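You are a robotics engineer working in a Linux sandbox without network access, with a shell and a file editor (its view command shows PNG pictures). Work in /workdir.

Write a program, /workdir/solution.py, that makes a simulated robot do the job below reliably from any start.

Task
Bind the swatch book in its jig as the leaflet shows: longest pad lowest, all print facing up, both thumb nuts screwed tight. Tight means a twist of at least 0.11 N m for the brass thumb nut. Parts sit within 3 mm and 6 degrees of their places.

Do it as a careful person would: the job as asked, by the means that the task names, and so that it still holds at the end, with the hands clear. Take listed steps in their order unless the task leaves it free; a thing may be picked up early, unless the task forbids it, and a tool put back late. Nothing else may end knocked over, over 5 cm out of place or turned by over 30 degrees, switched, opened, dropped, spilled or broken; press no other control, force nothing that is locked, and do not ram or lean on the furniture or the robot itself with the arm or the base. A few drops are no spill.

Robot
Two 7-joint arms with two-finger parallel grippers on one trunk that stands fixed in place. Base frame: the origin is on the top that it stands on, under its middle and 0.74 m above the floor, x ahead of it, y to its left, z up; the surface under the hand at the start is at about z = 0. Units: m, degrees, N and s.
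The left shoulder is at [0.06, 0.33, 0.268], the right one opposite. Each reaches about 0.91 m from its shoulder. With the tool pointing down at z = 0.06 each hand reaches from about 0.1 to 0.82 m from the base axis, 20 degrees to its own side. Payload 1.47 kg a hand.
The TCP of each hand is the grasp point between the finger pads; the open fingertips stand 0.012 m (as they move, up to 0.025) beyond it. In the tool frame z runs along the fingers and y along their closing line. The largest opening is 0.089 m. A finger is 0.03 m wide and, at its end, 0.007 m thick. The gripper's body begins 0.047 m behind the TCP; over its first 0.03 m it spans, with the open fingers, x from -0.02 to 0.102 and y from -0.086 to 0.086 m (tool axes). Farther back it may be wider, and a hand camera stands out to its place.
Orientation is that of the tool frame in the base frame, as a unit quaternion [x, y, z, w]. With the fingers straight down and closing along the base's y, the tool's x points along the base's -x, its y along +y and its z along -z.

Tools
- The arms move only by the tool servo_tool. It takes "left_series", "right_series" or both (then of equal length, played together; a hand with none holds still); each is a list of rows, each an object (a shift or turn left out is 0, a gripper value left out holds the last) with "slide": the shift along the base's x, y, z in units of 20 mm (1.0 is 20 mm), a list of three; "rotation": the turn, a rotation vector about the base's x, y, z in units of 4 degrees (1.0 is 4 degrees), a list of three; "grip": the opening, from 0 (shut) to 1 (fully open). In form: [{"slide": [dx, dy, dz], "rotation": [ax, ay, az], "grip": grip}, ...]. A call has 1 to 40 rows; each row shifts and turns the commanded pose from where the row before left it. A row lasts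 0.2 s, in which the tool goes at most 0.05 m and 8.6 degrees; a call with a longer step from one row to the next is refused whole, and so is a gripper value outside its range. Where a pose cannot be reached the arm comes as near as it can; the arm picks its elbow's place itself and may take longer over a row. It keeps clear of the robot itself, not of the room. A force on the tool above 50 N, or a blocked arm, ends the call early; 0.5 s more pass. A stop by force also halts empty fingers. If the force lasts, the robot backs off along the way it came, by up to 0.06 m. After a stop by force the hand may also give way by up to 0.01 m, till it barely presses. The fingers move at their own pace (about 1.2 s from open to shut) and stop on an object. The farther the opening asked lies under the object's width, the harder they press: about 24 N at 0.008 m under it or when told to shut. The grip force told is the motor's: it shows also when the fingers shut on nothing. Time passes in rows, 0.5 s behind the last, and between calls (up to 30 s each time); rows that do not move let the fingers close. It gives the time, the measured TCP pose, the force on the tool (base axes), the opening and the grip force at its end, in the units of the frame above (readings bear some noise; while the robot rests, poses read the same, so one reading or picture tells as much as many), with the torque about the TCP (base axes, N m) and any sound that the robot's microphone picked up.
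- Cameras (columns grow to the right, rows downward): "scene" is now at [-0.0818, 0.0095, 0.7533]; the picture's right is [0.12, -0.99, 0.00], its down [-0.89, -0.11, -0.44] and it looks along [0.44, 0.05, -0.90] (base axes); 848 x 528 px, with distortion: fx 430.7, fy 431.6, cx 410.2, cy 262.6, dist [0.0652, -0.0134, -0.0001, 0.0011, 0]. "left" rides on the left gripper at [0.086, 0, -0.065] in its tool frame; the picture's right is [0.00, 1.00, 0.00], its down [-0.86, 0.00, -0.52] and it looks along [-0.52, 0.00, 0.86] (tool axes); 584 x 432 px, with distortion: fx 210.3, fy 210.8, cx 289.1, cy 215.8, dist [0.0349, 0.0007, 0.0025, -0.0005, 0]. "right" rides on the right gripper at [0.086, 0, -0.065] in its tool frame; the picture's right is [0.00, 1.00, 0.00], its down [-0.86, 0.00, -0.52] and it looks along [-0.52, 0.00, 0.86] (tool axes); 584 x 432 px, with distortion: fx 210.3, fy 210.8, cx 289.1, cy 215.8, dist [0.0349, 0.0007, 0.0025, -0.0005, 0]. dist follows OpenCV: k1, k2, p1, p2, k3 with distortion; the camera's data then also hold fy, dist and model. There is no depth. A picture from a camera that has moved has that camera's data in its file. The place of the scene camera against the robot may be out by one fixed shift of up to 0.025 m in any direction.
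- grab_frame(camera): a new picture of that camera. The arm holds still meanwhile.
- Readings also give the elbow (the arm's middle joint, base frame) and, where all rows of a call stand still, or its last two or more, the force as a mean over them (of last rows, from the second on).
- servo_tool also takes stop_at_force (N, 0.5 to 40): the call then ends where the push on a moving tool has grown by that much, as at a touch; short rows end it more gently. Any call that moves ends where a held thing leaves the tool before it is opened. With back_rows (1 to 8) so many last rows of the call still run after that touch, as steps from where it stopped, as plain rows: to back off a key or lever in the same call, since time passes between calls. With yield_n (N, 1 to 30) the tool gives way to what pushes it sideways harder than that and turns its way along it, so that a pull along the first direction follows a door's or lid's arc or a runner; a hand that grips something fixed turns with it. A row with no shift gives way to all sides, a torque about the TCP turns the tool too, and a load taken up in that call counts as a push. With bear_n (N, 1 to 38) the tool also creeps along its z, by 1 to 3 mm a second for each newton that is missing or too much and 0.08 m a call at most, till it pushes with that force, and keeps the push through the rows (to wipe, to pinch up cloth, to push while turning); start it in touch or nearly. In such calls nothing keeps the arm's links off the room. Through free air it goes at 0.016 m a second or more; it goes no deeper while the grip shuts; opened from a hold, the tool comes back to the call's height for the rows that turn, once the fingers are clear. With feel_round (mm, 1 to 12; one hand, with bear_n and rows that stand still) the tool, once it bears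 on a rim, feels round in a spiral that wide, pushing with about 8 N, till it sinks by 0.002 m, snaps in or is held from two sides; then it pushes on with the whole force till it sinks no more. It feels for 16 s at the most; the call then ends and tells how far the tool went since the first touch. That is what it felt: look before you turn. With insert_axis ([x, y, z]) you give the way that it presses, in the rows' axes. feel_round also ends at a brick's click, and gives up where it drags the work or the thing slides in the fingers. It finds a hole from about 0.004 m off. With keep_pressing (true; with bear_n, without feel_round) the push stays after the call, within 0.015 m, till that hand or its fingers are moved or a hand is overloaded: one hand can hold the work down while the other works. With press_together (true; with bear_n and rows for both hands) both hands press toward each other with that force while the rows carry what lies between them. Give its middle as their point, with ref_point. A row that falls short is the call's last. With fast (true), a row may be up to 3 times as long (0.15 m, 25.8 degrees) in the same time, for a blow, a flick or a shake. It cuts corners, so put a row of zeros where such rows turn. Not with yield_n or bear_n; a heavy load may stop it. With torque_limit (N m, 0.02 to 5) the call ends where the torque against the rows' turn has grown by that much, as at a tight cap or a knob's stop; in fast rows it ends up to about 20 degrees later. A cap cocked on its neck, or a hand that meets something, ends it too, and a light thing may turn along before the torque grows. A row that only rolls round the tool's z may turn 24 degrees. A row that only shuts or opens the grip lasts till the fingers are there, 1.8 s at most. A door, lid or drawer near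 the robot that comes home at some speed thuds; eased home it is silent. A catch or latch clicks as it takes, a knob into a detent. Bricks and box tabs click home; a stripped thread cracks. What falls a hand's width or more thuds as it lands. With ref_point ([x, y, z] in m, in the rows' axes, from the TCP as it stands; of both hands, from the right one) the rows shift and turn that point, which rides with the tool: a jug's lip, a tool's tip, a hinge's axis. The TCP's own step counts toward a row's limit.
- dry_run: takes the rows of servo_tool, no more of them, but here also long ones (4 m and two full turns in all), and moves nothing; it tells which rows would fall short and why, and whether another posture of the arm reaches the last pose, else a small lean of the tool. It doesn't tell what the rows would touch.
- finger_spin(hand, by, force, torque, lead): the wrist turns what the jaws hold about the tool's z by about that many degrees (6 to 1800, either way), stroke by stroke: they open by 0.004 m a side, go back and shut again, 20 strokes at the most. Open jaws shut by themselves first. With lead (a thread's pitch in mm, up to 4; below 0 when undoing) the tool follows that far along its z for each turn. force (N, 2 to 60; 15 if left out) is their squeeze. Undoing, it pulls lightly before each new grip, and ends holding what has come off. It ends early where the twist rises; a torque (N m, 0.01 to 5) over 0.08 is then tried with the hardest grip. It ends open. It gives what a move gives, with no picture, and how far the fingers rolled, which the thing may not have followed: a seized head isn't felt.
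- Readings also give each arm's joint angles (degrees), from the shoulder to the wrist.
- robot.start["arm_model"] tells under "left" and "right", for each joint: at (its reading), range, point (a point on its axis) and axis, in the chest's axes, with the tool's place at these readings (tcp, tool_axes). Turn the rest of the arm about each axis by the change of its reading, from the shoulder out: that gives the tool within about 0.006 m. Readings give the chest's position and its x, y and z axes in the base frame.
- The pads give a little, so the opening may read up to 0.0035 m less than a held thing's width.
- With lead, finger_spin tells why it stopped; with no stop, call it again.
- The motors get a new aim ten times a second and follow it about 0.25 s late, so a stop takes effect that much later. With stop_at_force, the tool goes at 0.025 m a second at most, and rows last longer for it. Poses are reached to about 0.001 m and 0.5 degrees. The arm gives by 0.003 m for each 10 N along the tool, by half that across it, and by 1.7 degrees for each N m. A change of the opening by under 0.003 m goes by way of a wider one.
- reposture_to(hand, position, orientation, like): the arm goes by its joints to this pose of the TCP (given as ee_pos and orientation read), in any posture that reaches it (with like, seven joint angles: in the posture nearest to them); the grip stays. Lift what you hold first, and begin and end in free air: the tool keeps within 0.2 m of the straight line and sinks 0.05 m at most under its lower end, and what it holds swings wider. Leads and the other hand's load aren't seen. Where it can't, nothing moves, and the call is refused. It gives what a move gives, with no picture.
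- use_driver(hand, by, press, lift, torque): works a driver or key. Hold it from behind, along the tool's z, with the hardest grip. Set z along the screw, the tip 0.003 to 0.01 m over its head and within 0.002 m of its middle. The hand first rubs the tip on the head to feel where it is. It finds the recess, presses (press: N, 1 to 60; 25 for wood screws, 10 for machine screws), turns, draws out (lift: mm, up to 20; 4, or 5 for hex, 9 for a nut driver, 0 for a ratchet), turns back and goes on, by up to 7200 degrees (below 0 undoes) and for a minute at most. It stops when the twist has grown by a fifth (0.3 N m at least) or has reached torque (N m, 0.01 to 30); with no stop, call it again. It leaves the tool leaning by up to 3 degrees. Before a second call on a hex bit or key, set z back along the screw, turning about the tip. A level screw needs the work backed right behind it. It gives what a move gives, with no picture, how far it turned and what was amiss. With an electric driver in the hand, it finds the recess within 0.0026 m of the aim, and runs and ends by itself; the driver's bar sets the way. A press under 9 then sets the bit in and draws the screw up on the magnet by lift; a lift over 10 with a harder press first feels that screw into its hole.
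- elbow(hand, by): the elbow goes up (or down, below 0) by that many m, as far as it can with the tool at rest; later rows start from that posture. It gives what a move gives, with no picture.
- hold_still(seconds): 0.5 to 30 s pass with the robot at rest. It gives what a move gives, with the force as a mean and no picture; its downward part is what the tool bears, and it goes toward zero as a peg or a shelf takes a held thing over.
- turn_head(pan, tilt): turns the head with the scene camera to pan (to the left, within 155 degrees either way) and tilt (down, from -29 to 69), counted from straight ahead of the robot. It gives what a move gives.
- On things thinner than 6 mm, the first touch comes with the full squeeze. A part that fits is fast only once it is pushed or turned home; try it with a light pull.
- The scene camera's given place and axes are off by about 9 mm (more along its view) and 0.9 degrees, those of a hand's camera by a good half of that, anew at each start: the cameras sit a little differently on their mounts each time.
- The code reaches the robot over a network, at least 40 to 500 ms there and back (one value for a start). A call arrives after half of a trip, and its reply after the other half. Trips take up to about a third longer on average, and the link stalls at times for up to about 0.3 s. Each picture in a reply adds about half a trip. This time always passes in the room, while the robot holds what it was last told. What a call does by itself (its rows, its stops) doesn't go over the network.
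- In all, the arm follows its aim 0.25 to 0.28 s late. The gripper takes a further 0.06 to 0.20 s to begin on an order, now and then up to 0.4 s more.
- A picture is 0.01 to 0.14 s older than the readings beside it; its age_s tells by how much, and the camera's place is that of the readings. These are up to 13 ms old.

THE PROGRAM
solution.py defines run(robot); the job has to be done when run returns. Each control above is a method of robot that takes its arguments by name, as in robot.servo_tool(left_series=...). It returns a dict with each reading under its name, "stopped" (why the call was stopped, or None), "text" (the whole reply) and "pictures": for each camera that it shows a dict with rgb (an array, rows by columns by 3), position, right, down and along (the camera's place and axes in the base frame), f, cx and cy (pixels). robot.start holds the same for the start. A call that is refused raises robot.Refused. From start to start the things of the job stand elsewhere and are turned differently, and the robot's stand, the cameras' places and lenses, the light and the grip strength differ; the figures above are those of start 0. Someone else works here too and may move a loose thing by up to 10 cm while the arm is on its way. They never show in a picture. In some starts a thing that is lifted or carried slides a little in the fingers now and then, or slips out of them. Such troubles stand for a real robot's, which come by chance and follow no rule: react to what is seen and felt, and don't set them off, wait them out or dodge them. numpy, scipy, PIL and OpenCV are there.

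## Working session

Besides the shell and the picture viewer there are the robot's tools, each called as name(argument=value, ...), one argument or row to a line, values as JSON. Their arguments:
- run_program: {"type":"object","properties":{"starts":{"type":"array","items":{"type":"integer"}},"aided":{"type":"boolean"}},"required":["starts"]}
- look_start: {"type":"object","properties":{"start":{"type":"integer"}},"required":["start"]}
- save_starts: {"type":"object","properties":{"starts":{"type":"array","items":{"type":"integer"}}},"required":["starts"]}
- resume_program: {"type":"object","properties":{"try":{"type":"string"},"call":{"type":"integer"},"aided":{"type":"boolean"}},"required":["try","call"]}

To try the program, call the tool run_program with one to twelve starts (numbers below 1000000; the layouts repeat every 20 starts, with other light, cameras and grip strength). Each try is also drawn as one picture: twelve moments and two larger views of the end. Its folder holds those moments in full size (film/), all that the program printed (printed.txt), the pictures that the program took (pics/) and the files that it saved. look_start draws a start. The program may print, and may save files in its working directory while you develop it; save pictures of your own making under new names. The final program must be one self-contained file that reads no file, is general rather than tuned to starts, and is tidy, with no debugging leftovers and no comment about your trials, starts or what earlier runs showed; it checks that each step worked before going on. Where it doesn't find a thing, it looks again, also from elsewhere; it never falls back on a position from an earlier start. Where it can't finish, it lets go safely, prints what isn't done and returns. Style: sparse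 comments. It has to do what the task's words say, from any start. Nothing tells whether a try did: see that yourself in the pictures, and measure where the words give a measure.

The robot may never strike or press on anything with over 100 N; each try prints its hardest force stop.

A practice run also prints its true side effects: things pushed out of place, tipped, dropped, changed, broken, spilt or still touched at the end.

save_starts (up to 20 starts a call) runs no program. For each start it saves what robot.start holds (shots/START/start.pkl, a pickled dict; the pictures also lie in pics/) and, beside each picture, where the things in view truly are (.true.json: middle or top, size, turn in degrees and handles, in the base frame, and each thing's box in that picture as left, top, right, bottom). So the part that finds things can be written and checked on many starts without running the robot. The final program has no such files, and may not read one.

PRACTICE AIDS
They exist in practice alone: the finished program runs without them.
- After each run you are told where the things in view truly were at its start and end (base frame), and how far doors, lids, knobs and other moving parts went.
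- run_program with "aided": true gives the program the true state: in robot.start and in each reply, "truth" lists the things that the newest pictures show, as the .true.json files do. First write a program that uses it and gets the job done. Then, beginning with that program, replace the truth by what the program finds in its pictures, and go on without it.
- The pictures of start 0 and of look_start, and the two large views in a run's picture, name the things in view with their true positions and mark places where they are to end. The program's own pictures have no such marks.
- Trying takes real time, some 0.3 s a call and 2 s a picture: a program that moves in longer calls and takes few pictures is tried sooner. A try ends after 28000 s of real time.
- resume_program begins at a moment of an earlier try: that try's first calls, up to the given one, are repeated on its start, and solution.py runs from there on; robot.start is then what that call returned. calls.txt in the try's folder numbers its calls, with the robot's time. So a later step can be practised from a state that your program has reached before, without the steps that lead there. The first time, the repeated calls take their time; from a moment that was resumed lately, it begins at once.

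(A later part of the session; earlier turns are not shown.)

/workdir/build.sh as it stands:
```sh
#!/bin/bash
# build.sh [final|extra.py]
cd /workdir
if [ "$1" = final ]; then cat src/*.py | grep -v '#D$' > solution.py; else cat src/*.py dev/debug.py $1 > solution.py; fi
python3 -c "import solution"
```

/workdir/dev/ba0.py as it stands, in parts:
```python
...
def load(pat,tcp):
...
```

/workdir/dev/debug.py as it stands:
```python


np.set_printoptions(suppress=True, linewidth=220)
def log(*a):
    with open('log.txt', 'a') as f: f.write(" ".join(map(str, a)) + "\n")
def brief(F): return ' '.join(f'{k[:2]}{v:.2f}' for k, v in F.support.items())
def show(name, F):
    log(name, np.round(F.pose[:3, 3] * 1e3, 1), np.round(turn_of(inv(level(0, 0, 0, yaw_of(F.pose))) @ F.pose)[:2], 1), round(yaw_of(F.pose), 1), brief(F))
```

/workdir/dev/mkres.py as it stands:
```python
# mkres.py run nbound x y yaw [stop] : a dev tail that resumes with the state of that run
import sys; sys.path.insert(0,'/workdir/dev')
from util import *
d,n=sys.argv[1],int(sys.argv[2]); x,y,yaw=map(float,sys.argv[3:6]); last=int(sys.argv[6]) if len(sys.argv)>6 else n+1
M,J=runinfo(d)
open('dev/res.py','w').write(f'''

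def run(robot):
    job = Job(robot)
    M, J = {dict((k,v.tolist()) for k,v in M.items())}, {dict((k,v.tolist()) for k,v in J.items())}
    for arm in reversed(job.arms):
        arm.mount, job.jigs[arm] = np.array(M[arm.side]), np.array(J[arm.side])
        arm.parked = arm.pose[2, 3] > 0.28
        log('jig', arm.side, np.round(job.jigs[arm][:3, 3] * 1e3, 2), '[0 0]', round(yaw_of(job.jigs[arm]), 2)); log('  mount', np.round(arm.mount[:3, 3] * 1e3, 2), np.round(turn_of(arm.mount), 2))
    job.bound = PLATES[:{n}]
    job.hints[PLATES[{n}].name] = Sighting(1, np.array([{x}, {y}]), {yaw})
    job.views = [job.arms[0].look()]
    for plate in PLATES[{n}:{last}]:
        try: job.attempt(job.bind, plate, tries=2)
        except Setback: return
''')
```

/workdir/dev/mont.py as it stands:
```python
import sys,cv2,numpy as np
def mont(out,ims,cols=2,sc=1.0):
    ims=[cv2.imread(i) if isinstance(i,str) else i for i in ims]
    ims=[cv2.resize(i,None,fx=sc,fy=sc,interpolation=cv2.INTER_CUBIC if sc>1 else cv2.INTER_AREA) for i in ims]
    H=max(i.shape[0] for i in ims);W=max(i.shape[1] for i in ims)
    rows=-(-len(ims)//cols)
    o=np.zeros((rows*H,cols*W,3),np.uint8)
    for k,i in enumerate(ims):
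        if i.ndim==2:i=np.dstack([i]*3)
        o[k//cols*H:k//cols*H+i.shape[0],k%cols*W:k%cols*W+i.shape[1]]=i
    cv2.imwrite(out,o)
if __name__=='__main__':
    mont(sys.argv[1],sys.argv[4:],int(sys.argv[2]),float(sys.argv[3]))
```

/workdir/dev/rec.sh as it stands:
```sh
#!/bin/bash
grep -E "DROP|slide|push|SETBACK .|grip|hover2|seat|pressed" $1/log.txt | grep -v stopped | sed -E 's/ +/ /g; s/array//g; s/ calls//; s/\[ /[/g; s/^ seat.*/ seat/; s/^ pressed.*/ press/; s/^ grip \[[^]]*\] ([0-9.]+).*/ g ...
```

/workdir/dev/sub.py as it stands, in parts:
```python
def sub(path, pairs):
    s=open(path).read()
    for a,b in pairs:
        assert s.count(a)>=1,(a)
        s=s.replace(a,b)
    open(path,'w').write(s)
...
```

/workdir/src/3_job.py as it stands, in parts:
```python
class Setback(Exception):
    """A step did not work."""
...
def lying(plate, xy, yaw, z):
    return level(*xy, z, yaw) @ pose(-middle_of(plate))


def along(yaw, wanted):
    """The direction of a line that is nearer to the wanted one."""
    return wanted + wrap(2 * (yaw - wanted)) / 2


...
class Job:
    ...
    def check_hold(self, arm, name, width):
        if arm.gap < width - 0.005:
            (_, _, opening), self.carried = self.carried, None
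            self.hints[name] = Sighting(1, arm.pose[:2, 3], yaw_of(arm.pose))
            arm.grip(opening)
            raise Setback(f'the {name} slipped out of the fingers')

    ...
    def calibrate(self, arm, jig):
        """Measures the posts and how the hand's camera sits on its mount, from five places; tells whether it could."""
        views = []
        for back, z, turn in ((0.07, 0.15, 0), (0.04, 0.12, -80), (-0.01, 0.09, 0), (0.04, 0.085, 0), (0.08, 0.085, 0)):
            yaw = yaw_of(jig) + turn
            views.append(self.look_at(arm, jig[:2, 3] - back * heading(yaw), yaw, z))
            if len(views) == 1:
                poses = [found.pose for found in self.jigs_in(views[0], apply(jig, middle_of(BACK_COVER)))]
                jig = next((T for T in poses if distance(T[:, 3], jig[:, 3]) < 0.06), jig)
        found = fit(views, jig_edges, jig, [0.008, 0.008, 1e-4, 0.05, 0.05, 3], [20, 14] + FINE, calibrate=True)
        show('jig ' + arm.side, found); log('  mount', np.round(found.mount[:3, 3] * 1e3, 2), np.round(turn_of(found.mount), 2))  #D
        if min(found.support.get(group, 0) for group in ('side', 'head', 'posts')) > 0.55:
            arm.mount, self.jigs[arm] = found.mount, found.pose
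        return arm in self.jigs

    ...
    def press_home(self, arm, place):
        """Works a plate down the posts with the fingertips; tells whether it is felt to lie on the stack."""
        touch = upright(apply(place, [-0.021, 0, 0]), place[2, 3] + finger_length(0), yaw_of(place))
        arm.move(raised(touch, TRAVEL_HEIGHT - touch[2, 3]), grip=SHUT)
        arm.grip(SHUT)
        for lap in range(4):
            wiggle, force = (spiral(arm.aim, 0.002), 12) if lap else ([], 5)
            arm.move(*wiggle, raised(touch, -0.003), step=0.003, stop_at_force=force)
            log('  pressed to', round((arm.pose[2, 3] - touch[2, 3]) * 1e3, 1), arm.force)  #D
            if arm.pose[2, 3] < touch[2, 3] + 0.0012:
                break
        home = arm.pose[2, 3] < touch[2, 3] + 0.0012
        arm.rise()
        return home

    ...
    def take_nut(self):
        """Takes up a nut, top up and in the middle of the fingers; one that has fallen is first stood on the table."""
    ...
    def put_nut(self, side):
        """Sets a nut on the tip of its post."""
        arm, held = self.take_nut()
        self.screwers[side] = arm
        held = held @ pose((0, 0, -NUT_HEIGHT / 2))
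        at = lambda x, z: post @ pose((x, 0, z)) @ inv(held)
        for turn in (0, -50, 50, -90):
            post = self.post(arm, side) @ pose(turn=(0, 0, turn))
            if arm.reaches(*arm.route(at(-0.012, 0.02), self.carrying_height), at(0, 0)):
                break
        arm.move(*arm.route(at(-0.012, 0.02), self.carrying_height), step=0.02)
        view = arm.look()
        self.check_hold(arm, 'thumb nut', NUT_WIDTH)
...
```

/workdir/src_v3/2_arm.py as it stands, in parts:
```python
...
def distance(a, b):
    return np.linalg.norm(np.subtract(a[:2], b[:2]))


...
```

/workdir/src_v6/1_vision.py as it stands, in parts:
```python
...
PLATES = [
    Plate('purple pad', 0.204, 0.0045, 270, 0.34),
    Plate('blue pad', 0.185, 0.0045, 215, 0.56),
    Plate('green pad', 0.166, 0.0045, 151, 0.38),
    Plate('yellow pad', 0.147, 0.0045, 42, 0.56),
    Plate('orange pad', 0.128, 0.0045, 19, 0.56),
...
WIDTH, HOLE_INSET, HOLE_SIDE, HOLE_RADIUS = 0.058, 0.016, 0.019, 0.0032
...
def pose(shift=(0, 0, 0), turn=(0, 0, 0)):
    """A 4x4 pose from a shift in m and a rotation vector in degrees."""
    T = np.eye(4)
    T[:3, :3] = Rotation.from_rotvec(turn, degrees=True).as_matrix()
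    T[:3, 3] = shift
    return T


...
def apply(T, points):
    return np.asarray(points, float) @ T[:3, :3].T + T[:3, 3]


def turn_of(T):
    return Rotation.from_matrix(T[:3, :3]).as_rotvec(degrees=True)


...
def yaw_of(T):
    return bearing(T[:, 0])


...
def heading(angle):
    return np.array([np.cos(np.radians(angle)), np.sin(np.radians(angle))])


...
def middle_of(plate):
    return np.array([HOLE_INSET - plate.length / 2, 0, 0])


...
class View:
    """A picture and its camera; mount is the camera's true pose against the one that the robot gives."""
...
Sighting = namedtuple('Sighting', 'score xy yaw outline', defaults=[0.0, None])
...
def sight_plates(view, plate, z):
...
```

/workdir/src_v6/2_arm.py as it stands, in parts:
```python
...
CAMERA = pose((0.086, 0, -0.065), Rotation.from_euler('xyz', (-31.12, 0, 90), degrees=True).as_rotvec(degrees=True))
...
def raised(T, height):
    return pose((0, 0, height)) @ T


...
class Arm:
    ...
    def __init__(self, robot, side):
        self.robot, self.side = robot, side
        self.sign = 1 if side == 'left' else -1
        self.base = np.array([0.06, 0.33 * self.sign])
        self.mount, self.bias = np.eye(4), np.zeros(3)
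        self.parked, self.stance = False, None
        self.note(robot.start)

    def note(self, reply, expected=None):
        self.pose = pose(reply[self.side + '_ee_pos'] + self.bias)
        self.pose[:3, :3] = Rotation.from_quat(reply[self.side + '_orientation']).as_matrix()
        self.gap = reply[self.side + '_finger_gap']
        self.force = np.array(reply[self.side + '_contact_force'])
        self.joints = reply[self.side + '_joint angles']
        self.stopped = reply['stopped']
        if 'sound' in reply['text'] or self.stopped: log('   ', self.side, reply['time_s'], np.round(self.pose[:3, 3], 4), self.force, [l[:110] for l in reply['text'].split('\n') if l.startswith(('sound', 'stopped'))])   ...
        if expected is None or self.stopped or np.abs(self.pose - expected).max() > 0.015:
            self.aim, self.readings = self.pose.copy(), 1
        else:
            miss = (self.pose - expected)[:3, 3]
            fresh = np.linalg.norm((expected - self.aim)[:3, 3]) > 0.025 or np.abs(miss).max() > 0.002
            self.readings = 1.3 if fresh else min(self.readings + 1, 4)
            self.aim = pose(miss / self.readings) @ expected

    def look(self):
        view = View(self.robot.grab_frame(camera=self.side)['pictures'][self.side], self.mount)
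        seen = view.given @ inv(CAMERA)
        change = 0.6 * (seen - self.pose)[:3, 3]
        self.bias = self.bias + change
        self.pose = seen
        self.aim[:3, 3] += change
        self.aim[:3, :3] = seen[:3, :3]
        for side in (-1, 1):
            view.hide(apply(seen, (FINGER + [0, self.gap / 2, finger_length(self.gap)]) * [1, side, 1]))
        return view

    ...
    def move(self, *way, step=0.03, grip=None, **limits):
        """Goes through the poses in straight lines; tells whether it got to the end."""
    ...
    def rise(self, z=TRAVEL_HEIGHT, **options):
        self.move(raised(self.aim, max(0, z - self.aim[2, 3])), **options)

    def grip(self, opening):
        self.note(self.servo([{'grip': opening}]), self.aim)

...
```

```bash
cd /workdir; grep TOUCH runs/054_*/log.txt; for d in 041_start34 042_start37 043_start14 047_start21; do grep -B7 -A3 -E "grip .* 0\.05[34]" runs/$d/log.txt | grep -v flat | sed -E 's/ +/ /g' | cut -c1-120; echo; done
```

```text
runs/054_start1014/log.txt:TOUCH left raw 24.3 seen 21.61 [-1.7 -0.1  2.4]
runs/054_start1014/log.txt:TOUCH left raw 24.6 seen 21.63 [-1.5  0.4  3. ]
runs/054_start1014/log.txt:TOUCH right raw 24.4 seen 24.38 [-1.9 -0.1  3.4]
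runs/054_start1014/log.txt:TOUCH right raw 24.3 seen 24.0 [-1.   0.4  3.1]
runs/054_start49/log.txt:TOUCH left raw 24.6 seen 20.7 [-1.4  0.1  3.6]
runs/054_start49/log.txt:TOUCH left raw 24.4 seen 20.49 [-0.3  0.4  3.5]
runs/054_start49/log.txt:TOUCH right raw 32.7 seen 32.43 [0.9 1.1 2.4]
runs/054_start49/log.txt:TOUCH right raw 32.4 seen 32.25 [0.4 0.  2.8]
runs/054_start54/log.txt:TOUCH left raw 24.4 seen 22.93 [-1.2  1.2  2.9]
runs/054_start54/log.txt:TOUCH left raw 24.3 seen 23.06 [-0.7  0.6  3.3]
runs/054_start54/log.txt:TOUCH right raw 24.4 seen 24.17 [ 1.2 -1.9  2.7]
runs/054_start54/log.txt:TOUCH right raw 24.6 seen 24.01 [-1.5  0.4  2.2]
 grip [-1.2 2. -0.5] 0.0581 [0.7 0.8 1. ]
 left 296.2 [ 0.3097 -0.1856 0.099 ] [ 0. -0.1 -0.4] ['stopped in row 18 (left hand): the held thing left the tool; the 
SETBACK the orange pad slipped out of the fingers
orange pad lap 0 1 [ 0.31 -0.185] 89
 hover1 [ 309.7 -123. 56.6] [ -1.2 -11.8] 87.7 he0.50 ho0.82 si0.98
 hover2 [ 309.8 -123. 57.2] [ -0.4 -11.4] 87.7 he0.64 ho0.96 si0.99
 low [ 309.8 -123.2 57. ] [ -0.1 -10. ] 87.3 he0.17 ho0.78 si0.98
 grip [ 1. 0.7 -2.6] 0.054 [-1. -0.6 4.8]
SETBACK the orange pad was not gripped
orange pad lap 0 1 [ 0.308 -0.17 ] 88
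 hover1 [ 313.4 -122.4 56.8] [ 0.4 -11.2] 87.5 he0.78 ho1.00 si1.00

yellow pad lap 0 1 [ 0.352 -0.179] 90
 hover1 [ 351.4 -129.7 5.9] [1.7 1.2] 85.2 he1.00 ho1.00 si0.97
 hover2 [ 351.3 -129.4 6.9] [1.6 0.8] 85.3 he0.72 ho1.00 si0.98
 low [ 351.5 -129.3 6.1] [ 3. -0.3] 85.3 he0.61 ho1.00 si0.98
 grip [ 0.6 2.4 -2.4] 0.0545 [ 1.5 -2.4 4.3]
SETBACK the yellow pad was not gripped
yellow pad lap 0 1 [ 0.347 -0.187] 85
 hover1 [ 351.4 -129.7 4.2] [0.9 0.9] 84.1 he0.83 ho1.00 si1.00

 hover1 [230.7 -8.3 5.3] [-4.6 -0.2] 92.1 he0.89 ho1.00 si1.00
 hover2 [231.3 -7.6 11.8] [-11.6 0.7] 92.2 he0.92 ho0.74 si1.00
 low [230.7 -8.5 8.9] [-10.9 0.6] 92.1 he0.83 ho0.68 si1.00
 grip [ 0.5 -0.6 -1.5] 0.0534 [-0.9 0.5 2.4]
SETBACK the orange pad was not gripped
orange pad lap 0 1 [ 0.233 -0.056] 92
 hover1 [233.2 -7.7 8.5] [-7.1 1.3] 92.3 he0.94 ho1.00 si1.00

 hover2 [491.4 326.9 4. ] [-0.1 0.3] -19.7 he1.00 ho0.85 si0.71
 print 0.171
 low [490.4 327.5 4.5] [0. 0.] -19.7 he0.11 ho0.97 si0.98
 grip [ 1.4 0.4 -4.7] 0.0542 [-1.6 -1.2 8.8]
SETBACK the green pad was not gripped
green pad lap 0 1 [0.428 0.35 ] -20
 hover1 [489. 327.6 7.6] [-0.2 0.7] -19.6 he1.00 ho0.85 si0.92
```

```bash
cd /workdir; python3 - <<'E'
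import sys; sys.path.insert(0,'dev')
from sub import *
sub('src/2_arm.py', [
("""        self.mount, self.bias = np.eye(4), np.zeros(3)
""", """        self.mount, self.bias = np.eye(4), np.zeros(3)
        self.slopes, self.misses = np.diag([0.1, 0.3, 0.1, 0.3, 0.3]), np.zeros(5)
"""),
("""    def look(self):
        view = View(self.robot.grab_frame(camera=self.side)['pictures'][self.side], self.mount)
        seen = view.given @ inv(CAMERA)
""", """    def tool_in(self, view, reading):
        \"\"\"The tool's pose by its camera's; all readings so far tell the camera's offset from their own level bias.\"\"\"
        seen = view.given @ inv(CAMERA)
        self.slopes = np.vstack([self.slopes, np.c_[seen[:3, :3], np.eye(3, 2)]])
        self.misses = np.r_[self.misses, seen[:3, 3] - reading]
        self.offset = np.linalg.lstsq(self.slopes, self.misses, rcond=None)[0]  #D
        return seen @ pose(-np.linalg.lstsq(self.slopes, self.misses, rcond=None)[0][:3])

    def look(self):
        reply = self.robot.grab_frame(camera=self.side)
        view = View(reply['pictures'][self.side], self.mount)
        seen = self.tool_in(view, reply[self.side + '_ee_pos'])
"""),
])
sub('src/3_job.py', [
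("""np.round(turn_of(found.mount), 2))  #D
""", """np.round(turn_of(found.mount), 2)); log('  offset', np.round(arm.offset * 1e3, 2))  #D
"""),
("""        arm, held = self.take_nut()
""", """        arm, held = self.take_nut()
        log('  offset', arm.side, np.round(arm.offset * 1e3, 2))  #D
"""),
("""            log('  pressed to', round(""", """            log('  pressed to', arm.side, round("""),
])
E
grep -n -E "pressed|seat|SETB" runs/049_start54/log.txt | tail -22 | sed -E 's/ +/ /g' | cut -c1-120; ./build.sh
```

```text
28: seat [-0.2 -0. -1.2] [-0.4 0.3 -0.1] he1.00 ho0.85 si0.98
44: seat [-0.3 0.7 -0.1] [-0.1 0.2 -0.1] he1.00 ho0.80 si1.00
54:SETBACK the green pad slipped out of the fingers
69: seat [-0.3 0.5 -0.2] [ 0.3 0.3 -0.1] he0.89 ho0.78 si1.00
89: seat [-0.6 0.3 0.2] [0.3 0.3 0.2] he1.00 ho0.88 si1.00
104: seat [-0.2 1.1 0.2] [ 0.1 0.7 -0.4] he1.00 ho0.75 si1.00
120: seat [-0.5 -0.3 0.7] [ 0.2 1. -0.3] he1.00 ho0.75 si1.00
137: seat [-0.1 -0.6 2.6] [-0.5 -2.1 0.2] he0.78 ho0.68 si1.00 ta1.00
139: pressed to 2.0 [-1.2 0.6 0.2]
141: pressed to 1.8 [-0.8 -1.6 2.3]
143: pressed to 1.7 [ 1.3 -1.3 2.2]
145: pressed to 1.7 [-0.5 -2. 2.6]
147: seat [ 0.1 -0.7 2.8] [-0.3 -2.5 0.4] he0.72 ho0.78 si0.97 ta1.00
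149: pressed to 2.1 [-1.4 -0.9 0.6]
151: pressed to 2.0 [-0.4 -0.9 1.4]
153: pressed to 1.7 [-4.1 -0.2 12. ]
155: pressed to 1.4 [-4.1 -1.7 19.5]
158: seat [ 1.9 -0.8 3. ] [-0.2 -0.9 0.3] he1.00 ho0.53 si0.95 ta1.00
160: pressed to -0.3 [-0.4 -0.2 0.7]
162: seat [ 0.3 -0.7 1.8] [-0.7 -1.5 0.5] he1.00 ho0.53 si0.98 ta1.00
```

```bash
cd /workdir; python3 dev/mkres.py runs/049_start54 2 0.22 0.09 68 4 && ./build.sh dev/res.py
```

```text
(no output)
```

resume_program(
  try="048_start54",
  call=104,
)

```text
start 54: the program crashed; ended at 165 s after 1 calls; force stops 0; side effects: none; picture: runs/055_start54/film.png
truly, at the start (base frame, m): purple card pad middle [0.233, -0.542, 0.014], turned -118.0 degrees; blue card pad middle [0.36, 0.033, 0.014], turned -112.0 degrees; green card pad middle [0.193, 0.1, 0.014], turned -112.0 degrees; yellow card pad middle [0.312, -0.585, 0.014], turned -118.0 degrees; orange card pad middle [0.276, 0.066, 0.014], turned -112.0 degrees; pink card pad middle [0.153, -0.5, 0.014], turned -118.0 degrees; front cover middle [0.471, -0.26, 0.014], turned -91.0 degrees; brass thumb nut middle [0.457, -0.173, 0.007], turned -98.0 degrees; brass thumb nut middle [0.389, -0.155, 0.007], turned 131.0 degrees; card rest middle [0.233, -0.542, 0.006], turned -118.0 degrees; leaflet middle [0.636, -0.261, 0.133], turned -91.0 degrees; card rest middle [0.276, 0.066, 0.006], turned -112.0 degrees; cover rest middle [0.471, -0.26, 0.006], turned -91.0 degrees; cover board carton middle [0.7, 0.21, 0.045], turned -88.0 degrees; back cover middle [0.31, -0.23, 0.028], turned -90.0 degrees
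truly, at the end (base frame, m): purple card pad middle [0.311, -0.226, 0.013], turned -90.0 degrees; blue card pad middle [0.31, -0.217, 0.018], turned -90.0 degrees; green card pad middle [0.193, 0.1, 0.014], turned -112.0 degrees; yellow card pad middle [0.312, -0.585, 0.014], turned -118.0 degrees; orange card pad middle [0.276, 0.066, 0.014], turned -112.0 degrees; pink card pad middle [0.153, -0.5, 0.014], turned -118.0 degrees; front cover middle [0.471, -0.26, 0.014], turned -91.0 degrees; brass thumb nut middle [0.457, -0.173, 0.007], turned -98.0 degrees; brass thumb nut middle [0.389, -0.155, 0.007], turned 131.0 degrees; back cover middle [0.31, -0.23, 0.028], turned -90.0 degrees; cover rest middle [0.471, -0.26, 0.006], turned -91.0 degrees; card rest middle [0.276, 0.066, 0.006], turned -112.0 degrees; card rest middle [0.233, -0.542, 0.006], turned -118.0 degrees; leaflet middle [0.636, -0.261, 0.133], turned -91.0 degrees
Traceback (most recent call last):
  File "solution.py", line 1663, in run
    job.views = [job.arms[0].look()]
                 ~~~~~~~~~~~~~~~~^^
  File "solution.py", line 524, in look
    seen = self.tool_in(view, reply[self.side + '_ee_pos'])
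                              ~~~~~^^^^^^^^^^^^^^^^^^^^^^^
KeyError: 'left_ee_pos'
```

```bash
cd /workdir; d=$(ls -d runs/* | tail -1); echo $d; grep -v -E "^ +flat" $d/log.txt | sed -E 's/ +/ /g' | cut -c1-150 | head -70
```

```text
runs/055_start54
jig right [ 310.6 -141.7 11. ] [0 0] 90.0
 mount [-5.85 0.85 1.29] [-0.34 0.32 -0.54]
jig left [ 310.6 -142.2 11. ] [0 0] 89.8
 mount [ 2.19 -0.91 -10.52] [ 0.6 -0.08 -0.18]
```

```bash
cd /workdir; python3 - <<'E'
import sys; sys.path.insert(0,'dev')
from sub import *
sub('src/2_arm.py', [
("""        self.pose = pose(reply[self.side + '_ee_pos'] + self.bias)
""", """        self.reading = np.array(reply[self.side + '_ee_pos'])
        self.pose = pose(self.reading + self.bias)
"""),
("    def tool_in(self, view, reading):", "    def tool_in(self, view):"),
("seen[:3, 3] - reading]", "seen[:3, 3] - self.reading]"),
("""        reply = self.robot.grab_frame(camera=self.side)
        view = View(reply['pictures'][self.side], self.mount)
        seen = self.tool_in(view, reply[self.side + '_ee_pos'])
""", """        view = View(self.robot.grab_frame(camera=self.side)['pictures'][self.side], self.mount)
        seen = self.tool_in(view)
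"""),
])
E
cat > dev/flank.py <<'E'


class Flank(Job):
    def pick_plate(self, nearer, plate, T, view):
        self.last = T, view
        return Job.pick_plate(self, nearer, plate, T, view)

    def thread(self, arm, plate, held):
        T, view = self.last
        n = self.drops.get(plate.name, 0)
        mid = apply(T, middle_of(plate))[:2]
        near = [s for o in PLATES[len(self.bound) + 1:] for s in sight_plates(view, o, 0.0165)[:1] if s.score > 0.4 and distance(s.xy, mid) < 0.2]
        if n >= 2 or not near or T[2, 3] < 0.014:
            return Job.thread(self, arm, plate, held)
        self.drops[plate.name] = n + 1
        rng = self.rng
        s = near[rng.integers(len(near))]
        across = heading(s.yaw + 90); across = across * np.sign(across @ (s.xy - mid))
        gap = rng.uniform(-0.012, 0.012)
        xy = s.xy - across * (WIDTH + gap) + heading(s.yaw) * rng.uniform(-0.02, 0.02)
        target = lying(plate, xy, along(s.yaw, yaw_of(T)) + rng.normal(0, 3), 0.034) @ inv(held)
        arm.move(raised(arm.aim, 0.025), target)
        self.check_hold(arm, plate.name, WIDTH)
        arm.grip(0.72)
        self.carried = None
        self.hints[plate.name] = Sighting(1, arm.pose[:2, 3], yaw_of(arm.pose))
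        arm.rise(0.13)
        log('DROP', plate.name, n, 'gap', round(gap * 1e3))
        raise Setback('')


def run(robot):
    global print
    print = lambda *a: a[0] == 'Setback: ' or __import__('builtins').print(*a)
    job = Flank(robot)
    job.drops = {}
    job.rng = np.random.default_rng(int(abs(robot.start['pictures']['scene']['position'][0]) * 1e7))
    job.run()
E
./build.sh dev/flank.py
```

```text
(no output)
```

run_program(
  starts=[49,1014,1022,54],
)

```text
start 49: the program ran to its end; ended at 1270 s after 685 calls; force stops 0; side effects: none; picture: runs/056_start49/film.png
truly, at the start (base frame, m): purple card pad middle [0.309, -0.459, 0.014], turned -106.0 degrees; blue card pad middle [0.269, 0.086, 0.014], turned -110.0 degrees; green card pad middle [0.099, 0.148, 0.014], turned -110.0 degrees; yellow card pad middle [0.395, -0.484, 0.014], turned -106.0 degrees; orange card pad middle [0.184, 0.117, 0.014], turned -110.0 degrees; pink card pad middle [0.222, -0.434, 0.014], turned -106.0 degrees; front cover middle [0.425, -0.269, 0.014], turned -68.0 degrees; brass thumb nut middle [0.168, -0.167, 0.007], turned -80.0 degrees; brass thumb nut middle [0.366, 0.141, 0.007], turned 113.0 degrees; cover rest middle [0.425, -0.269, 0.006], turned -68.0 degrees; leaflet middle [0.606, -0.231, 0.133], turned -86.0 degrees; card rest middle [0.309, -0.459, 0.006], turned -106.0 degrees; back cover middle [0.26, -0.18, 0.028], turned -90.0 degrees; card rest middle [0.184, 0.117, 0.006], turned -110.0 degrees; binding post carton middle [0.63, -0.61, 0.025], turned -95.0 degrees; cover board carton middle [0.65, 0.26, 0.045], turned -88.0 degrees
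truly, at the end (base frame, m): purple card pad middle [0.261, -0.177, 0.013], turned -90.0 degrees; blue card pad middle [0.261, -0.167, 0.018], turned -90.0 degrees; green card pad middle [0.261, -0.157, 0.022], turned -90.0 degrees; yellow card pad middle [0.261, -0.148, 0.027], turned -90.0 degrees; orange card pad middle [0.261, -0.139, 0.031], turned -90.0 degrees; pink card pad middle [0.261, -0.129, 0.036], turned -90.0 degrees; front cover middle [0.261, -0.12, 0.039], turned -90.0 degrees; brass thumb nut middle [0.28, -0.091, 0.047], turned -39.0 degrees; brass thumb nut middle [0.242, -0.091, 0.047], turned 118.0 degrees; card rest middle [0.309, -0.46, 0.006], turned -106.0 degrees
Setback: the blue pad slipped out of the fingers
Setback: the blue pad slipped out of the fingers
Setback: the green pad slipped out of the fingers
Setback: the pink pad slipped out of the fingers
Setback: the pink pad has moved
Setback: the pink pad slipped out of the fingers
The swatch book is bound and both thumb nuts are tight.

start 1014: the program ran to its end; ended at 979 s after 474 calls; force stops 0; side effects: none; picture: runs/056_start1014/film.png
truly, at the start (base frame, m): purple card pad middle [0.233, -0.542, 0.014], turned -118.0 degrees; blue card pad middle [0.36, 0.033, 0.014], turned -112.0 degrees; green card pad middle [0.193, 0.1, 0.014], turned -112.0 degrees; yellow card pad middle [0.312, -0.585, 0.014], turned -118.0 degrees; orange card pad middle [0.276, 0.066, 0.014], turned -112.0 degrees; pink card pad middle [0.154, -0.5, 0.014], turned -118.0 degrees; front cover middle [0.471, -0.26, 0.014], turned -91.0 degrees; brass thumb nut middle [0.457, -0.173, 0.007], turned -98.0 degrees; brass thumb nut middle [0.389, -0.155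, 0.007], turned 131.0 degrees; leaflet middle [0.636, -0.261, 0.133], turned -91.0 degrees; cover rest middle [0.471, -0.26, 0.006], turned -91.0 degrees; back cover middle [0.31, -0.23, 0.028], turned -90.0 degrees; card rest middle [0.276, 0.066, 0.006], turned -112.0 degrees; card rest middle [0.233, -0.542, 0.006], turned -118.0 degrees; cover board carton middle [0.7, 0.21, 0.045], turned -88.0 degrees
truly, at the end (base frame, m): purple card pad middle [0.31, -0.226, 0.013], turned -91.0 degrees; blue card pad middle [0.31, -0.216, 0.018], turned -90.0 degrees; green card pad middle [0.31, -0.207, 0.022], turned -91.0 degrees; yellow card pad middle [0.31, -0.198, 0.027], turned -91.0 degrees; orange card pad middle [0.31, -0.188, 0.031], turned -91.0 degrees; pink card pad middle [0.31, -0.179, 0.036], turned -91.0 degrees; front cover middle [0.31, -0.169, 0.039], turned -91.0 degrees; brass thumb nut middle [0.33, -0.141, 0.047], turned -150.0 degrees; brass thumb nut middle [0.292, -0.14, 0.047], turned 50.0 degrees; card rest middle [0.228, -0.541, 0.006], turned -118.0 degrees
The swatch book is bound and both thumb nuts are tight.

start 1022: the program ran to its end; ended at 1223 s after 530 calls; force stops 0; side effects: none; picture: runs/056_start1022/film.png
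truly, at the start (base frame, m): purple card pad middle [0.355, -0.357, 0.014], turned -119.0 degrees; blue card pad middle [0.453, 0.114, 0.014], turned -118.0 degrees; green card pad middle [0.295, 0.199, 0.014], turned -118.0 degrees; yellow card pad middle [0.433, -0.401, 0.014], turned -119.0 degrees; orange card pad middle [0.374, 0.156, 0.014], turned -118.0 degrees; pink card pad middle [0.276, -0.313, 0.014], turned -119.0 degrees; front cover middle [0.46, -0.109, 0.014], turned -60.0 degrees; brass thumb nut middle [0.186, 0.012, 0.007], turned -76.0 degrees; brass thumb nut middle [0.152, -0.099, 0.007], turned 150.0 degrees; card rest middle [0.374, 0.156, 0.006], turned -118.0 degrees; card rest middle [0.355, -0.357, 0.006], turned -119.0 degrees; cover rest middle [0.46, -0.109, 0.006], turned -60.0 degrees; leaflet middle [0.662, -0.17, 0.133], turned -89.0 degrees; back cover middle [0.31, -0.08, 0.028], turned -90.0 degrees
truly, at the end (base frame, m): purple card pad middle [0.311, -0.076, 0.013], turned -90.0 degrees; blue card pad middle [0.31, -0.067, 0.018], turned -90.0 degrees; green card pad middle [0.31, -0.057, 0.022], turned -90.0 degrees; yellow card pad middle [0.311, -0.048, 0.027], turned -90.0 degrees; orange card pad middle [0.31, -0.038, 0.031], turned -90.0 degrees; pink card pad middle [0.311, -0.029, 0.036], turned -90.0 degrees; front cover middle [0.31, -0.019, 0.039], turned -90.0 degrees; brass thumb nut middle [0.291, 0.009, 0.047], turned -1.0 degrees; brass thumb nut middle [0.329, 0.01, 0.047], turned -145.0 degrees; card rest middle [0.354, -0.356, 0.006], turned -119.0 degrees
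Setback: the purple pad was not gripped
The swatch book is bound and both thumb nuts are tight.

start 54: the program ran to its end; ended at 1384 s after 666 calls; force stops 0; side effects: none; picture: runs/056_start54/film.png
truly, at the start (base frame, m): purple card pad middle [0.233, -0.542, 0.014], turned -118.0 degrees; blue card pad middle [0.36, 0.033, 0.014], turned -112.0 degrees; green card pad middle [0.193, 0.1, 0.014], turned -112.0 degrees; yellow card pad middle [0.312, -0.585, 0.014], turned -118.0 degrees; orange card pad middle [0.276, 0.066, 0.014], turned -112.0 degrees; pink card pad middle [0.153, -0.5, 0.014], turned -118.0 degrees; front cover middle [0.471, -0.26, 0.014], turned -91.0 degrees; brass thumb nut middle [0.457, -0.173, 0.007], turned -98.0 degrees; brass thumb nut middle [0.389, -0.155, 0.007], turned 131.0 degrees; card rest middle [0.233, -0.542, 0.006], turned -118.0 degrees; leaflet middle [0.636, -0.261, 0.133], turned -91.0 degrees; card rest middle [0.276, 0.066, 0.006], turned -112.0 degrees; cover rest middle [0.471, -0.26, 0.006], turned -91.0 degrees; cover board carton middle [0.7, 0.21, 0.045], turned -88.0 degrees; back cover middle [0.31, -0.23, 0.028], turned -90.0 degrees
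truly, at the end (base frame, m): purple card pad middle [0.31, -0.226, 0.013], turned -90.0 degrees; blue card pad middle [0.31, -0.217, 0.018], turned -90.0 degrees; green card pad middle [0.31, -0.207, 0.022], turned -90.0 degrees; yellow card pad middle [0.31, -0.198, 0.027], turned -90.0 degrees; orange card pad middle [0.31, -0.188, 0.031], turned -90.0 degrees; pink card pad middle [0.31, -0.179, 0.036], turned -90.0 degrees; front cover middle [0.31, -0.169, 0.039], turned -90.0 degrees; brass thumb nut middle [0.291, -0.141, 0.047], turned 121.0 degrees; brass thumb nut middle [0.329, -0.14, 0.047], turned 45.0 degrees; card rest middle [0.23, -0.541, 0.006], turned -118.0 degrees
Setback: the purple pad slipped out of the fingers
Setback: the purple pad slipped out of the fingers
Setback: the purple pad slipped out of the fingers
Setback: the blue pad slipped out of the fingers
Setback: the yellow pad slipped out of the fingers
Setback: the thumb nut slipped out of the fingers
Setback: the thumb nut slipped out of the fingers
The swatch book is bound and both thumb nuts are tight.
```

```bash
cd /workdir; for s in 49 1014 1022 54; do echo "== $s"; grep -E "offset" runs/056_start$s/log.txt | sed -E 's/ +/ /g' | tr '\n' ';'; echo; grep -E "DROP|free|slide|push|SETBACK .|grip |pressed|nut depth" runs/056_start$s/log.txt | grep -v stopped | sed -E 's/ +/ /g; s/^ grip \[[-0-9. ]+ ([-0-9.]+) ?\] ([0-9.]+).*/ g\1\/\2/; s/^ (slide|push) ([a-z]+) [a-z]+ \[[-0-9. ]+ ([-0-9.]+) ?\]/ \1 \2/; s/SETBACK the [a-z]+ (pad|cover)/!!/; s/ (pad|cover) / /; s/^ (pressed to [a-z]+ [-0-9.]+).*/ \1/; s/^ (nut depth [^]]*\]).*/ \1/' | cut -c1-60 | awk '/DROP/{printf "\n"} {printf "%s |", $0}' | cut -c1-520; echo; done
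```

```text
== 49
 offset [ 0.08 -0.12 0.22 -0.38 0.76]; offset [-1.26 -0.2 3.63 -0.17 0.86]; offset right [ 0.25 -0.09 0.22 -0.44 0.46]; offset left [-1.27 -0.08 3.67 -0.26 0.72];
 g-0./0.0581 |
DROP purple 0 gap 4 | free True [1] 0.252 | slide purple [ 0.023 -0.006] | g0.8/0.058 |
DROP purple 1 gap 9 | free True [1] 0.254 | slide purple [ 0.023 -0.005] | g-0.3/0.0579 | g0.1/0.0578 |
DROP blue 0 gap 3 | free True [1] 0.286 | slide blue [ 0.022 -0.009] | g-0.5/0.0583 |
DROP blue 1 gap -8 | free True [1] 0.294 | slide blue [ 0.023 -0.007] | free True [1] 0.309 | slide blue [ 0.023 -0.007] | g0.6/0.0578 |!! slipped out of the fingers | g-1.6/0.0582 |!! slipped out of the fingers | g-1.8/0.0582 | g0.4/0.0581 |
DROP green 0 gap 7 | free True [-1] 0.189 | slide orange [ 0.055 -0.027] | g-1.2/0.0579 |
DROP green 1 gap 1 | free True [-1] 0.251 | slide green [-0.022 0.01 ] | g-1.1/0.0582 |!! slipped out of the fingers | g-0.1/0.0581 | g-0.2/0.0582 |
DROP yellow 0 gap -10 | free True [1] 0.241 | slide yellow [ 0.023 -0.007] | free True [1] 0.259 | slide yellow [ 0.023 -0.007] | g-0.3/0.058 |
DROP yellow 1 gap -4 | free True [1] 0.251 | slide yellow [ 0.023 -0.007] | free True [1] 0.269 | slide yellow [ 0.023 -0.007] | g-1.5/0.058 | g0./0.0579 | g-0./0.0582 |!! slipped out of the fingers |!! has moved | g0.2/0.0581 |
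DROP pink 0 gap 1 | free False [] 0.31 | push pink [ 0.002 -0.06 ] | free False [-1] 0.312 | slide pink [-0.008 -0.024] | g-1.4/0.0579 |!! slipped out of the fingers | free False [] 0.277 | push pink [ 0.025 -0.107] | g-1.1/0.0581 | g-0.3/0.0577 | pressed to right 1.7 | pressed to right -0.4 | nut depth [ 0.32 -0.14 -0.66] | nut depth [-0.84 -0.76 -2.4 ] | nut depth [-0.15 -0.02 -2.89] | nut depth [-0.15 -0.02 -2.89] |

== 1014
 offset [ 0.38 -0.12 0.17 -0.26 0.76]; offset [ 2.76 -0. 2.61 0.09 1.05]; offset [ 2.66 -0.05 2.65 0.16 1.13]; offset [ 2.64 -0.09 2.62 0.12 1.12]; offset right [ 0.36 -0.18 0.26 -0.21 0.68]; offset right [ 0.3 -0.1 0.27 -0.27 0.76];
 g0.2/0.058 |
DROP purple 0 gap 4 | free True [-1] 0.295 | slide purple [-0.022 0.009] | g0.4/0.0583 |
DROP purple 1 gap -9 | free True [1] 0.241 | slide purple [ 0.021 -0.012] | free True [1] 0.258 | slide purple [ 0.021 -0.012] | g-0.5/0.0583 | g-0.2/0.0581 |
DROP blue 0 gap 3 | g-1.3/0.058 |
DROP blue 1 gap -2 | g-1./0.0583 | g0.1/0.0578 |
DROP green 0 gap -1 | free True [-1] 0.295 | slide green [-0.022 0.009] | free True [-1] 0.282 | slide green [-0.022 0.009] | g-0.2/0.0582 |
DROP green 1 gap 11 | free True [-1] 0.269 | slide green [-0.022 0.008] | g-1.6/0.0578 | g-0.7/0.0582 |
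DROP yellow 0 gap -10 | g-0.8/0.0579 |
DROP yellow 1 gap -9 | g-0.9/0.0582 | g0.9/0.058 | g-0.6/0.0581 | g0.1/0.0578 | pressed to right -0.4 | nut depth [-0.61 0.05 -2.65] | nut depth [-0.61 0.05 -2.65] | nut depth [-0.23 -0.3 -2.35] | nut depth [-0.23 -0.3 -2.35] |

== 1022
 offset [0.23 0.11 0.22 0.45 0.16]; offset [-1.68 0.01 3.9 0.73 0.22]; offset right [ 0.33 -0.14 0.25 0.61 0.18]; offset left [-1.38 -0.1 3.8 0.78 -0.1 ];
 g-0.2/0.058 |
DROP purple 0 gap -10 | free True [-1] 0.332 | slide purple [-0.021 0.011] | g-1.3/0.0578 |
DROP purple 1 gap -5 | g-2.3/0.0539 |!! was not gripped | free True [1] 0.276 | slide purple [ 0.021 -0.011] | g-1.2/0.0581 | g1./0.0581 |
DROP blue 0 gap 4 | free True [1] 0.419 | slide blue [ 0.021 -0.012] | g-0.5/0.0581 |
DROP blue 1 gap 10 | free True [-1, 1] 0.341 | slide green [-0.037 0.02 ] | g-1.4/0.0578 | free False [] 0.225 | push green [-0.029 -0.053] | free False [] 0.212 | push green [-0.012 -0.038] | free False [] 0.22 | push green [-0.04 0.006] | g-1.7/0.0582 | g0.4/0.0578 |
DROP yellow 0 gap 7 | free True [1] 0.272 | slide yellow [ 0.021 -0.012] | g-0.6/0.058 |
DROP yellow 1 gap 1 | free True [1] 0.267 | slide yellow [ 0.021 -0.011] | g0.9/0.058 | g-0.3/0.0579 | g0.5/0.058 | g-0.6/0.058 | pressed to right -0.3 | nut depth [-0.46 -0.09 -2.45] | nut depth [-0.46 -0.09 -2.45] | nut depth [-0.02 0.27 -2.43] | nut depth [-0.02 0.27 -2.43] |

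== 54
 offset [ 0.35 0.35 0.42 0.3 -0.57]; offset [ 0.1 -0. 1.38 0.59 -0.73]; offset right [ 0.37 0.09 0.29 0.63 -0.53]; offset right [ 0.31 0.09 0.28 0.64 -0.49]; offset right [ 0.29 0.07 0.28 0.66 -0.48];
 g-0.1/0.0578 |
DROP purple 0 gap -1 | g-0.2/0.0579 |
DROP purple 1 gap 10 | free True [1] 0.247 | slide purple [ 0.021 -0.011] | g-1.5/0.0582 |!! slipped out of the fingers | g-0.8/0.058 |!! slipped out of the fingers | g-0.3/0.058 |!! slipped out of the fingers | g-0.5/0.0581 | g-0.8/0.0581 |
DROP blue 0 gap -5 | free True [1] 0.383 | slide blue [ 0.023 -0.007] | free True [1] 0.401 | slide blue [ 0.023 -0.007] | g-0.4/0.0581 |
DROP blue 1 gap -6 | free True [1] 0.387 | slide blue [ 0.022 -0.009] | free True [1] 0.403 | slide blue [ 0.022 -0.009] | g-0.7/0.058 |!! slipped out of the fingers | g-0.5/0.058 | g-0.7/0.058 |
DROP green 0 gap 0 | free True [-1] 0.293 | slide green [-0.022 0.01 ] | g0.8/0.058 |
DROP green 1 gap 10 | free True [-1] 0.275 | slide green [-0.022 0.009] | g-0.9/0.0579 | g-1./0.0581 |
DROP yellow 0 gap -2 | free True [1] 0.235 | slide yellow [ 0.021 -0.011] | g-1.6/0.058 |
DROP yellow 1 gap -2 | free True [1] 0.245 | slide yellow [ 0.021 -0.011] | g-0.2/0.0581 |!! slipped out of the fingers | free False [] 0.204 | push yellow [-0.06 -0. ] | free False [] 0.194 | push yellow [-0.049 0.131] | free False [] 0.19 | slide yellow [-0.03 0.052] | free False [] 0.191 | slide yellow [-0.054 0.096] | g-1.4/0.0581 | g0.7/0.0581 | g-0.6/0.0579 | g-0.7/0.0579 | pressed to right -0.2 |SETBACK the thumb nut slipped out of the fingers | nut depth [-0.14 -0.55 -1.77] | nut depth [-0.95 0.89 -1.37] |S
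```

```bash
cd /workdir; python3 - <<'E'
import sys; sys.path.insert(0,'/workdir/dev')
from util import *
rows=[]
for s in sorted(int(os.path.basename(x)) for x in glob.glob('/workdir/shots/*') if os.path.basename(x).isdigit()):
    st=pickle.load(open(f'/workdir/shots/{s}/start.pkl','rb'))
    r={}
    for side in ('left','right'):
        m=st['arm_model'][side]
        j=m['joints'][0] if 'joints' in m else None
        if j: r[side+' j1']=np.array(j['point'],float)
        v=View(st['pictures'][side]); seen=v.given@inv(CAMERA)
        T=np.eye(4); T[:3,:3]=Rotation.from_quat(st[side+'_orientation']).as_matrix()
        r[side+' rot']=turn_of(inv(T)@seen); r[side+' f']=np.r_[v.focal,v.centre,v.size]; r[side+' gap']=np.array([st[side+'_finger_gap']*1e3])
        r[side+' pos']=np.array(st[side+'_ee_pos'])
    v=View(st['pictures']['scene']); r['scene']=np.r_[v.focal,v.size]; r['chest']=np.array(st['chest position'])*1e3
    for side in ('left','right','scene'):
        rgb=st['pictures'][side]['rgb']; r[side+' light']=np.r_[np.median(rgb.reshape(-1,3),0),(rgb.max(2)>=254).mean()*100]
    rows.append(r)
for k in rows[0]:
    a=np.array([r[k] for r in rows]); print(k,a.min(0),a.max(0))
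E
./build.sh
```

```text
left rot [-0.12 -0.1  -0.16] [0.1  0.06 0.15]
left f [210.3 210.8 289.1 215.8 584.  432. ] [210.3 210.8 289.1 215.8 584.  432. ]
left gap [88.4] [89.3]
left pos [ 0.28 -0.07  0.24] [0.52 0.66 0.35]
right rot [-0.11 -0.11 -0.13] [0.09 0.09 0.14]
right f [210.3 210.8 289.1 215.8 584.  432. ] [210.3 210.8 289.1 215.8 584.  432. ]
right gap [88.5] [89.2]
right pos [ 0.07 -0.73  0.24] [0.53 0.06 0.35]
scene [306.2 306.8 848.  528. ] [430.7 431.6 848.  528. ]
chest [ -0.2  -0.2 267.7] [  0.2   0.2 268.2]
left light [103. 101. 101.   0.] [197.   196.   194.    10.08]
right light [114. 112. 110.   0.] [254.   254.   252.    64.41]
scene light [119. 121. 118.   0.] [206.   199.   195.    15.56]
```

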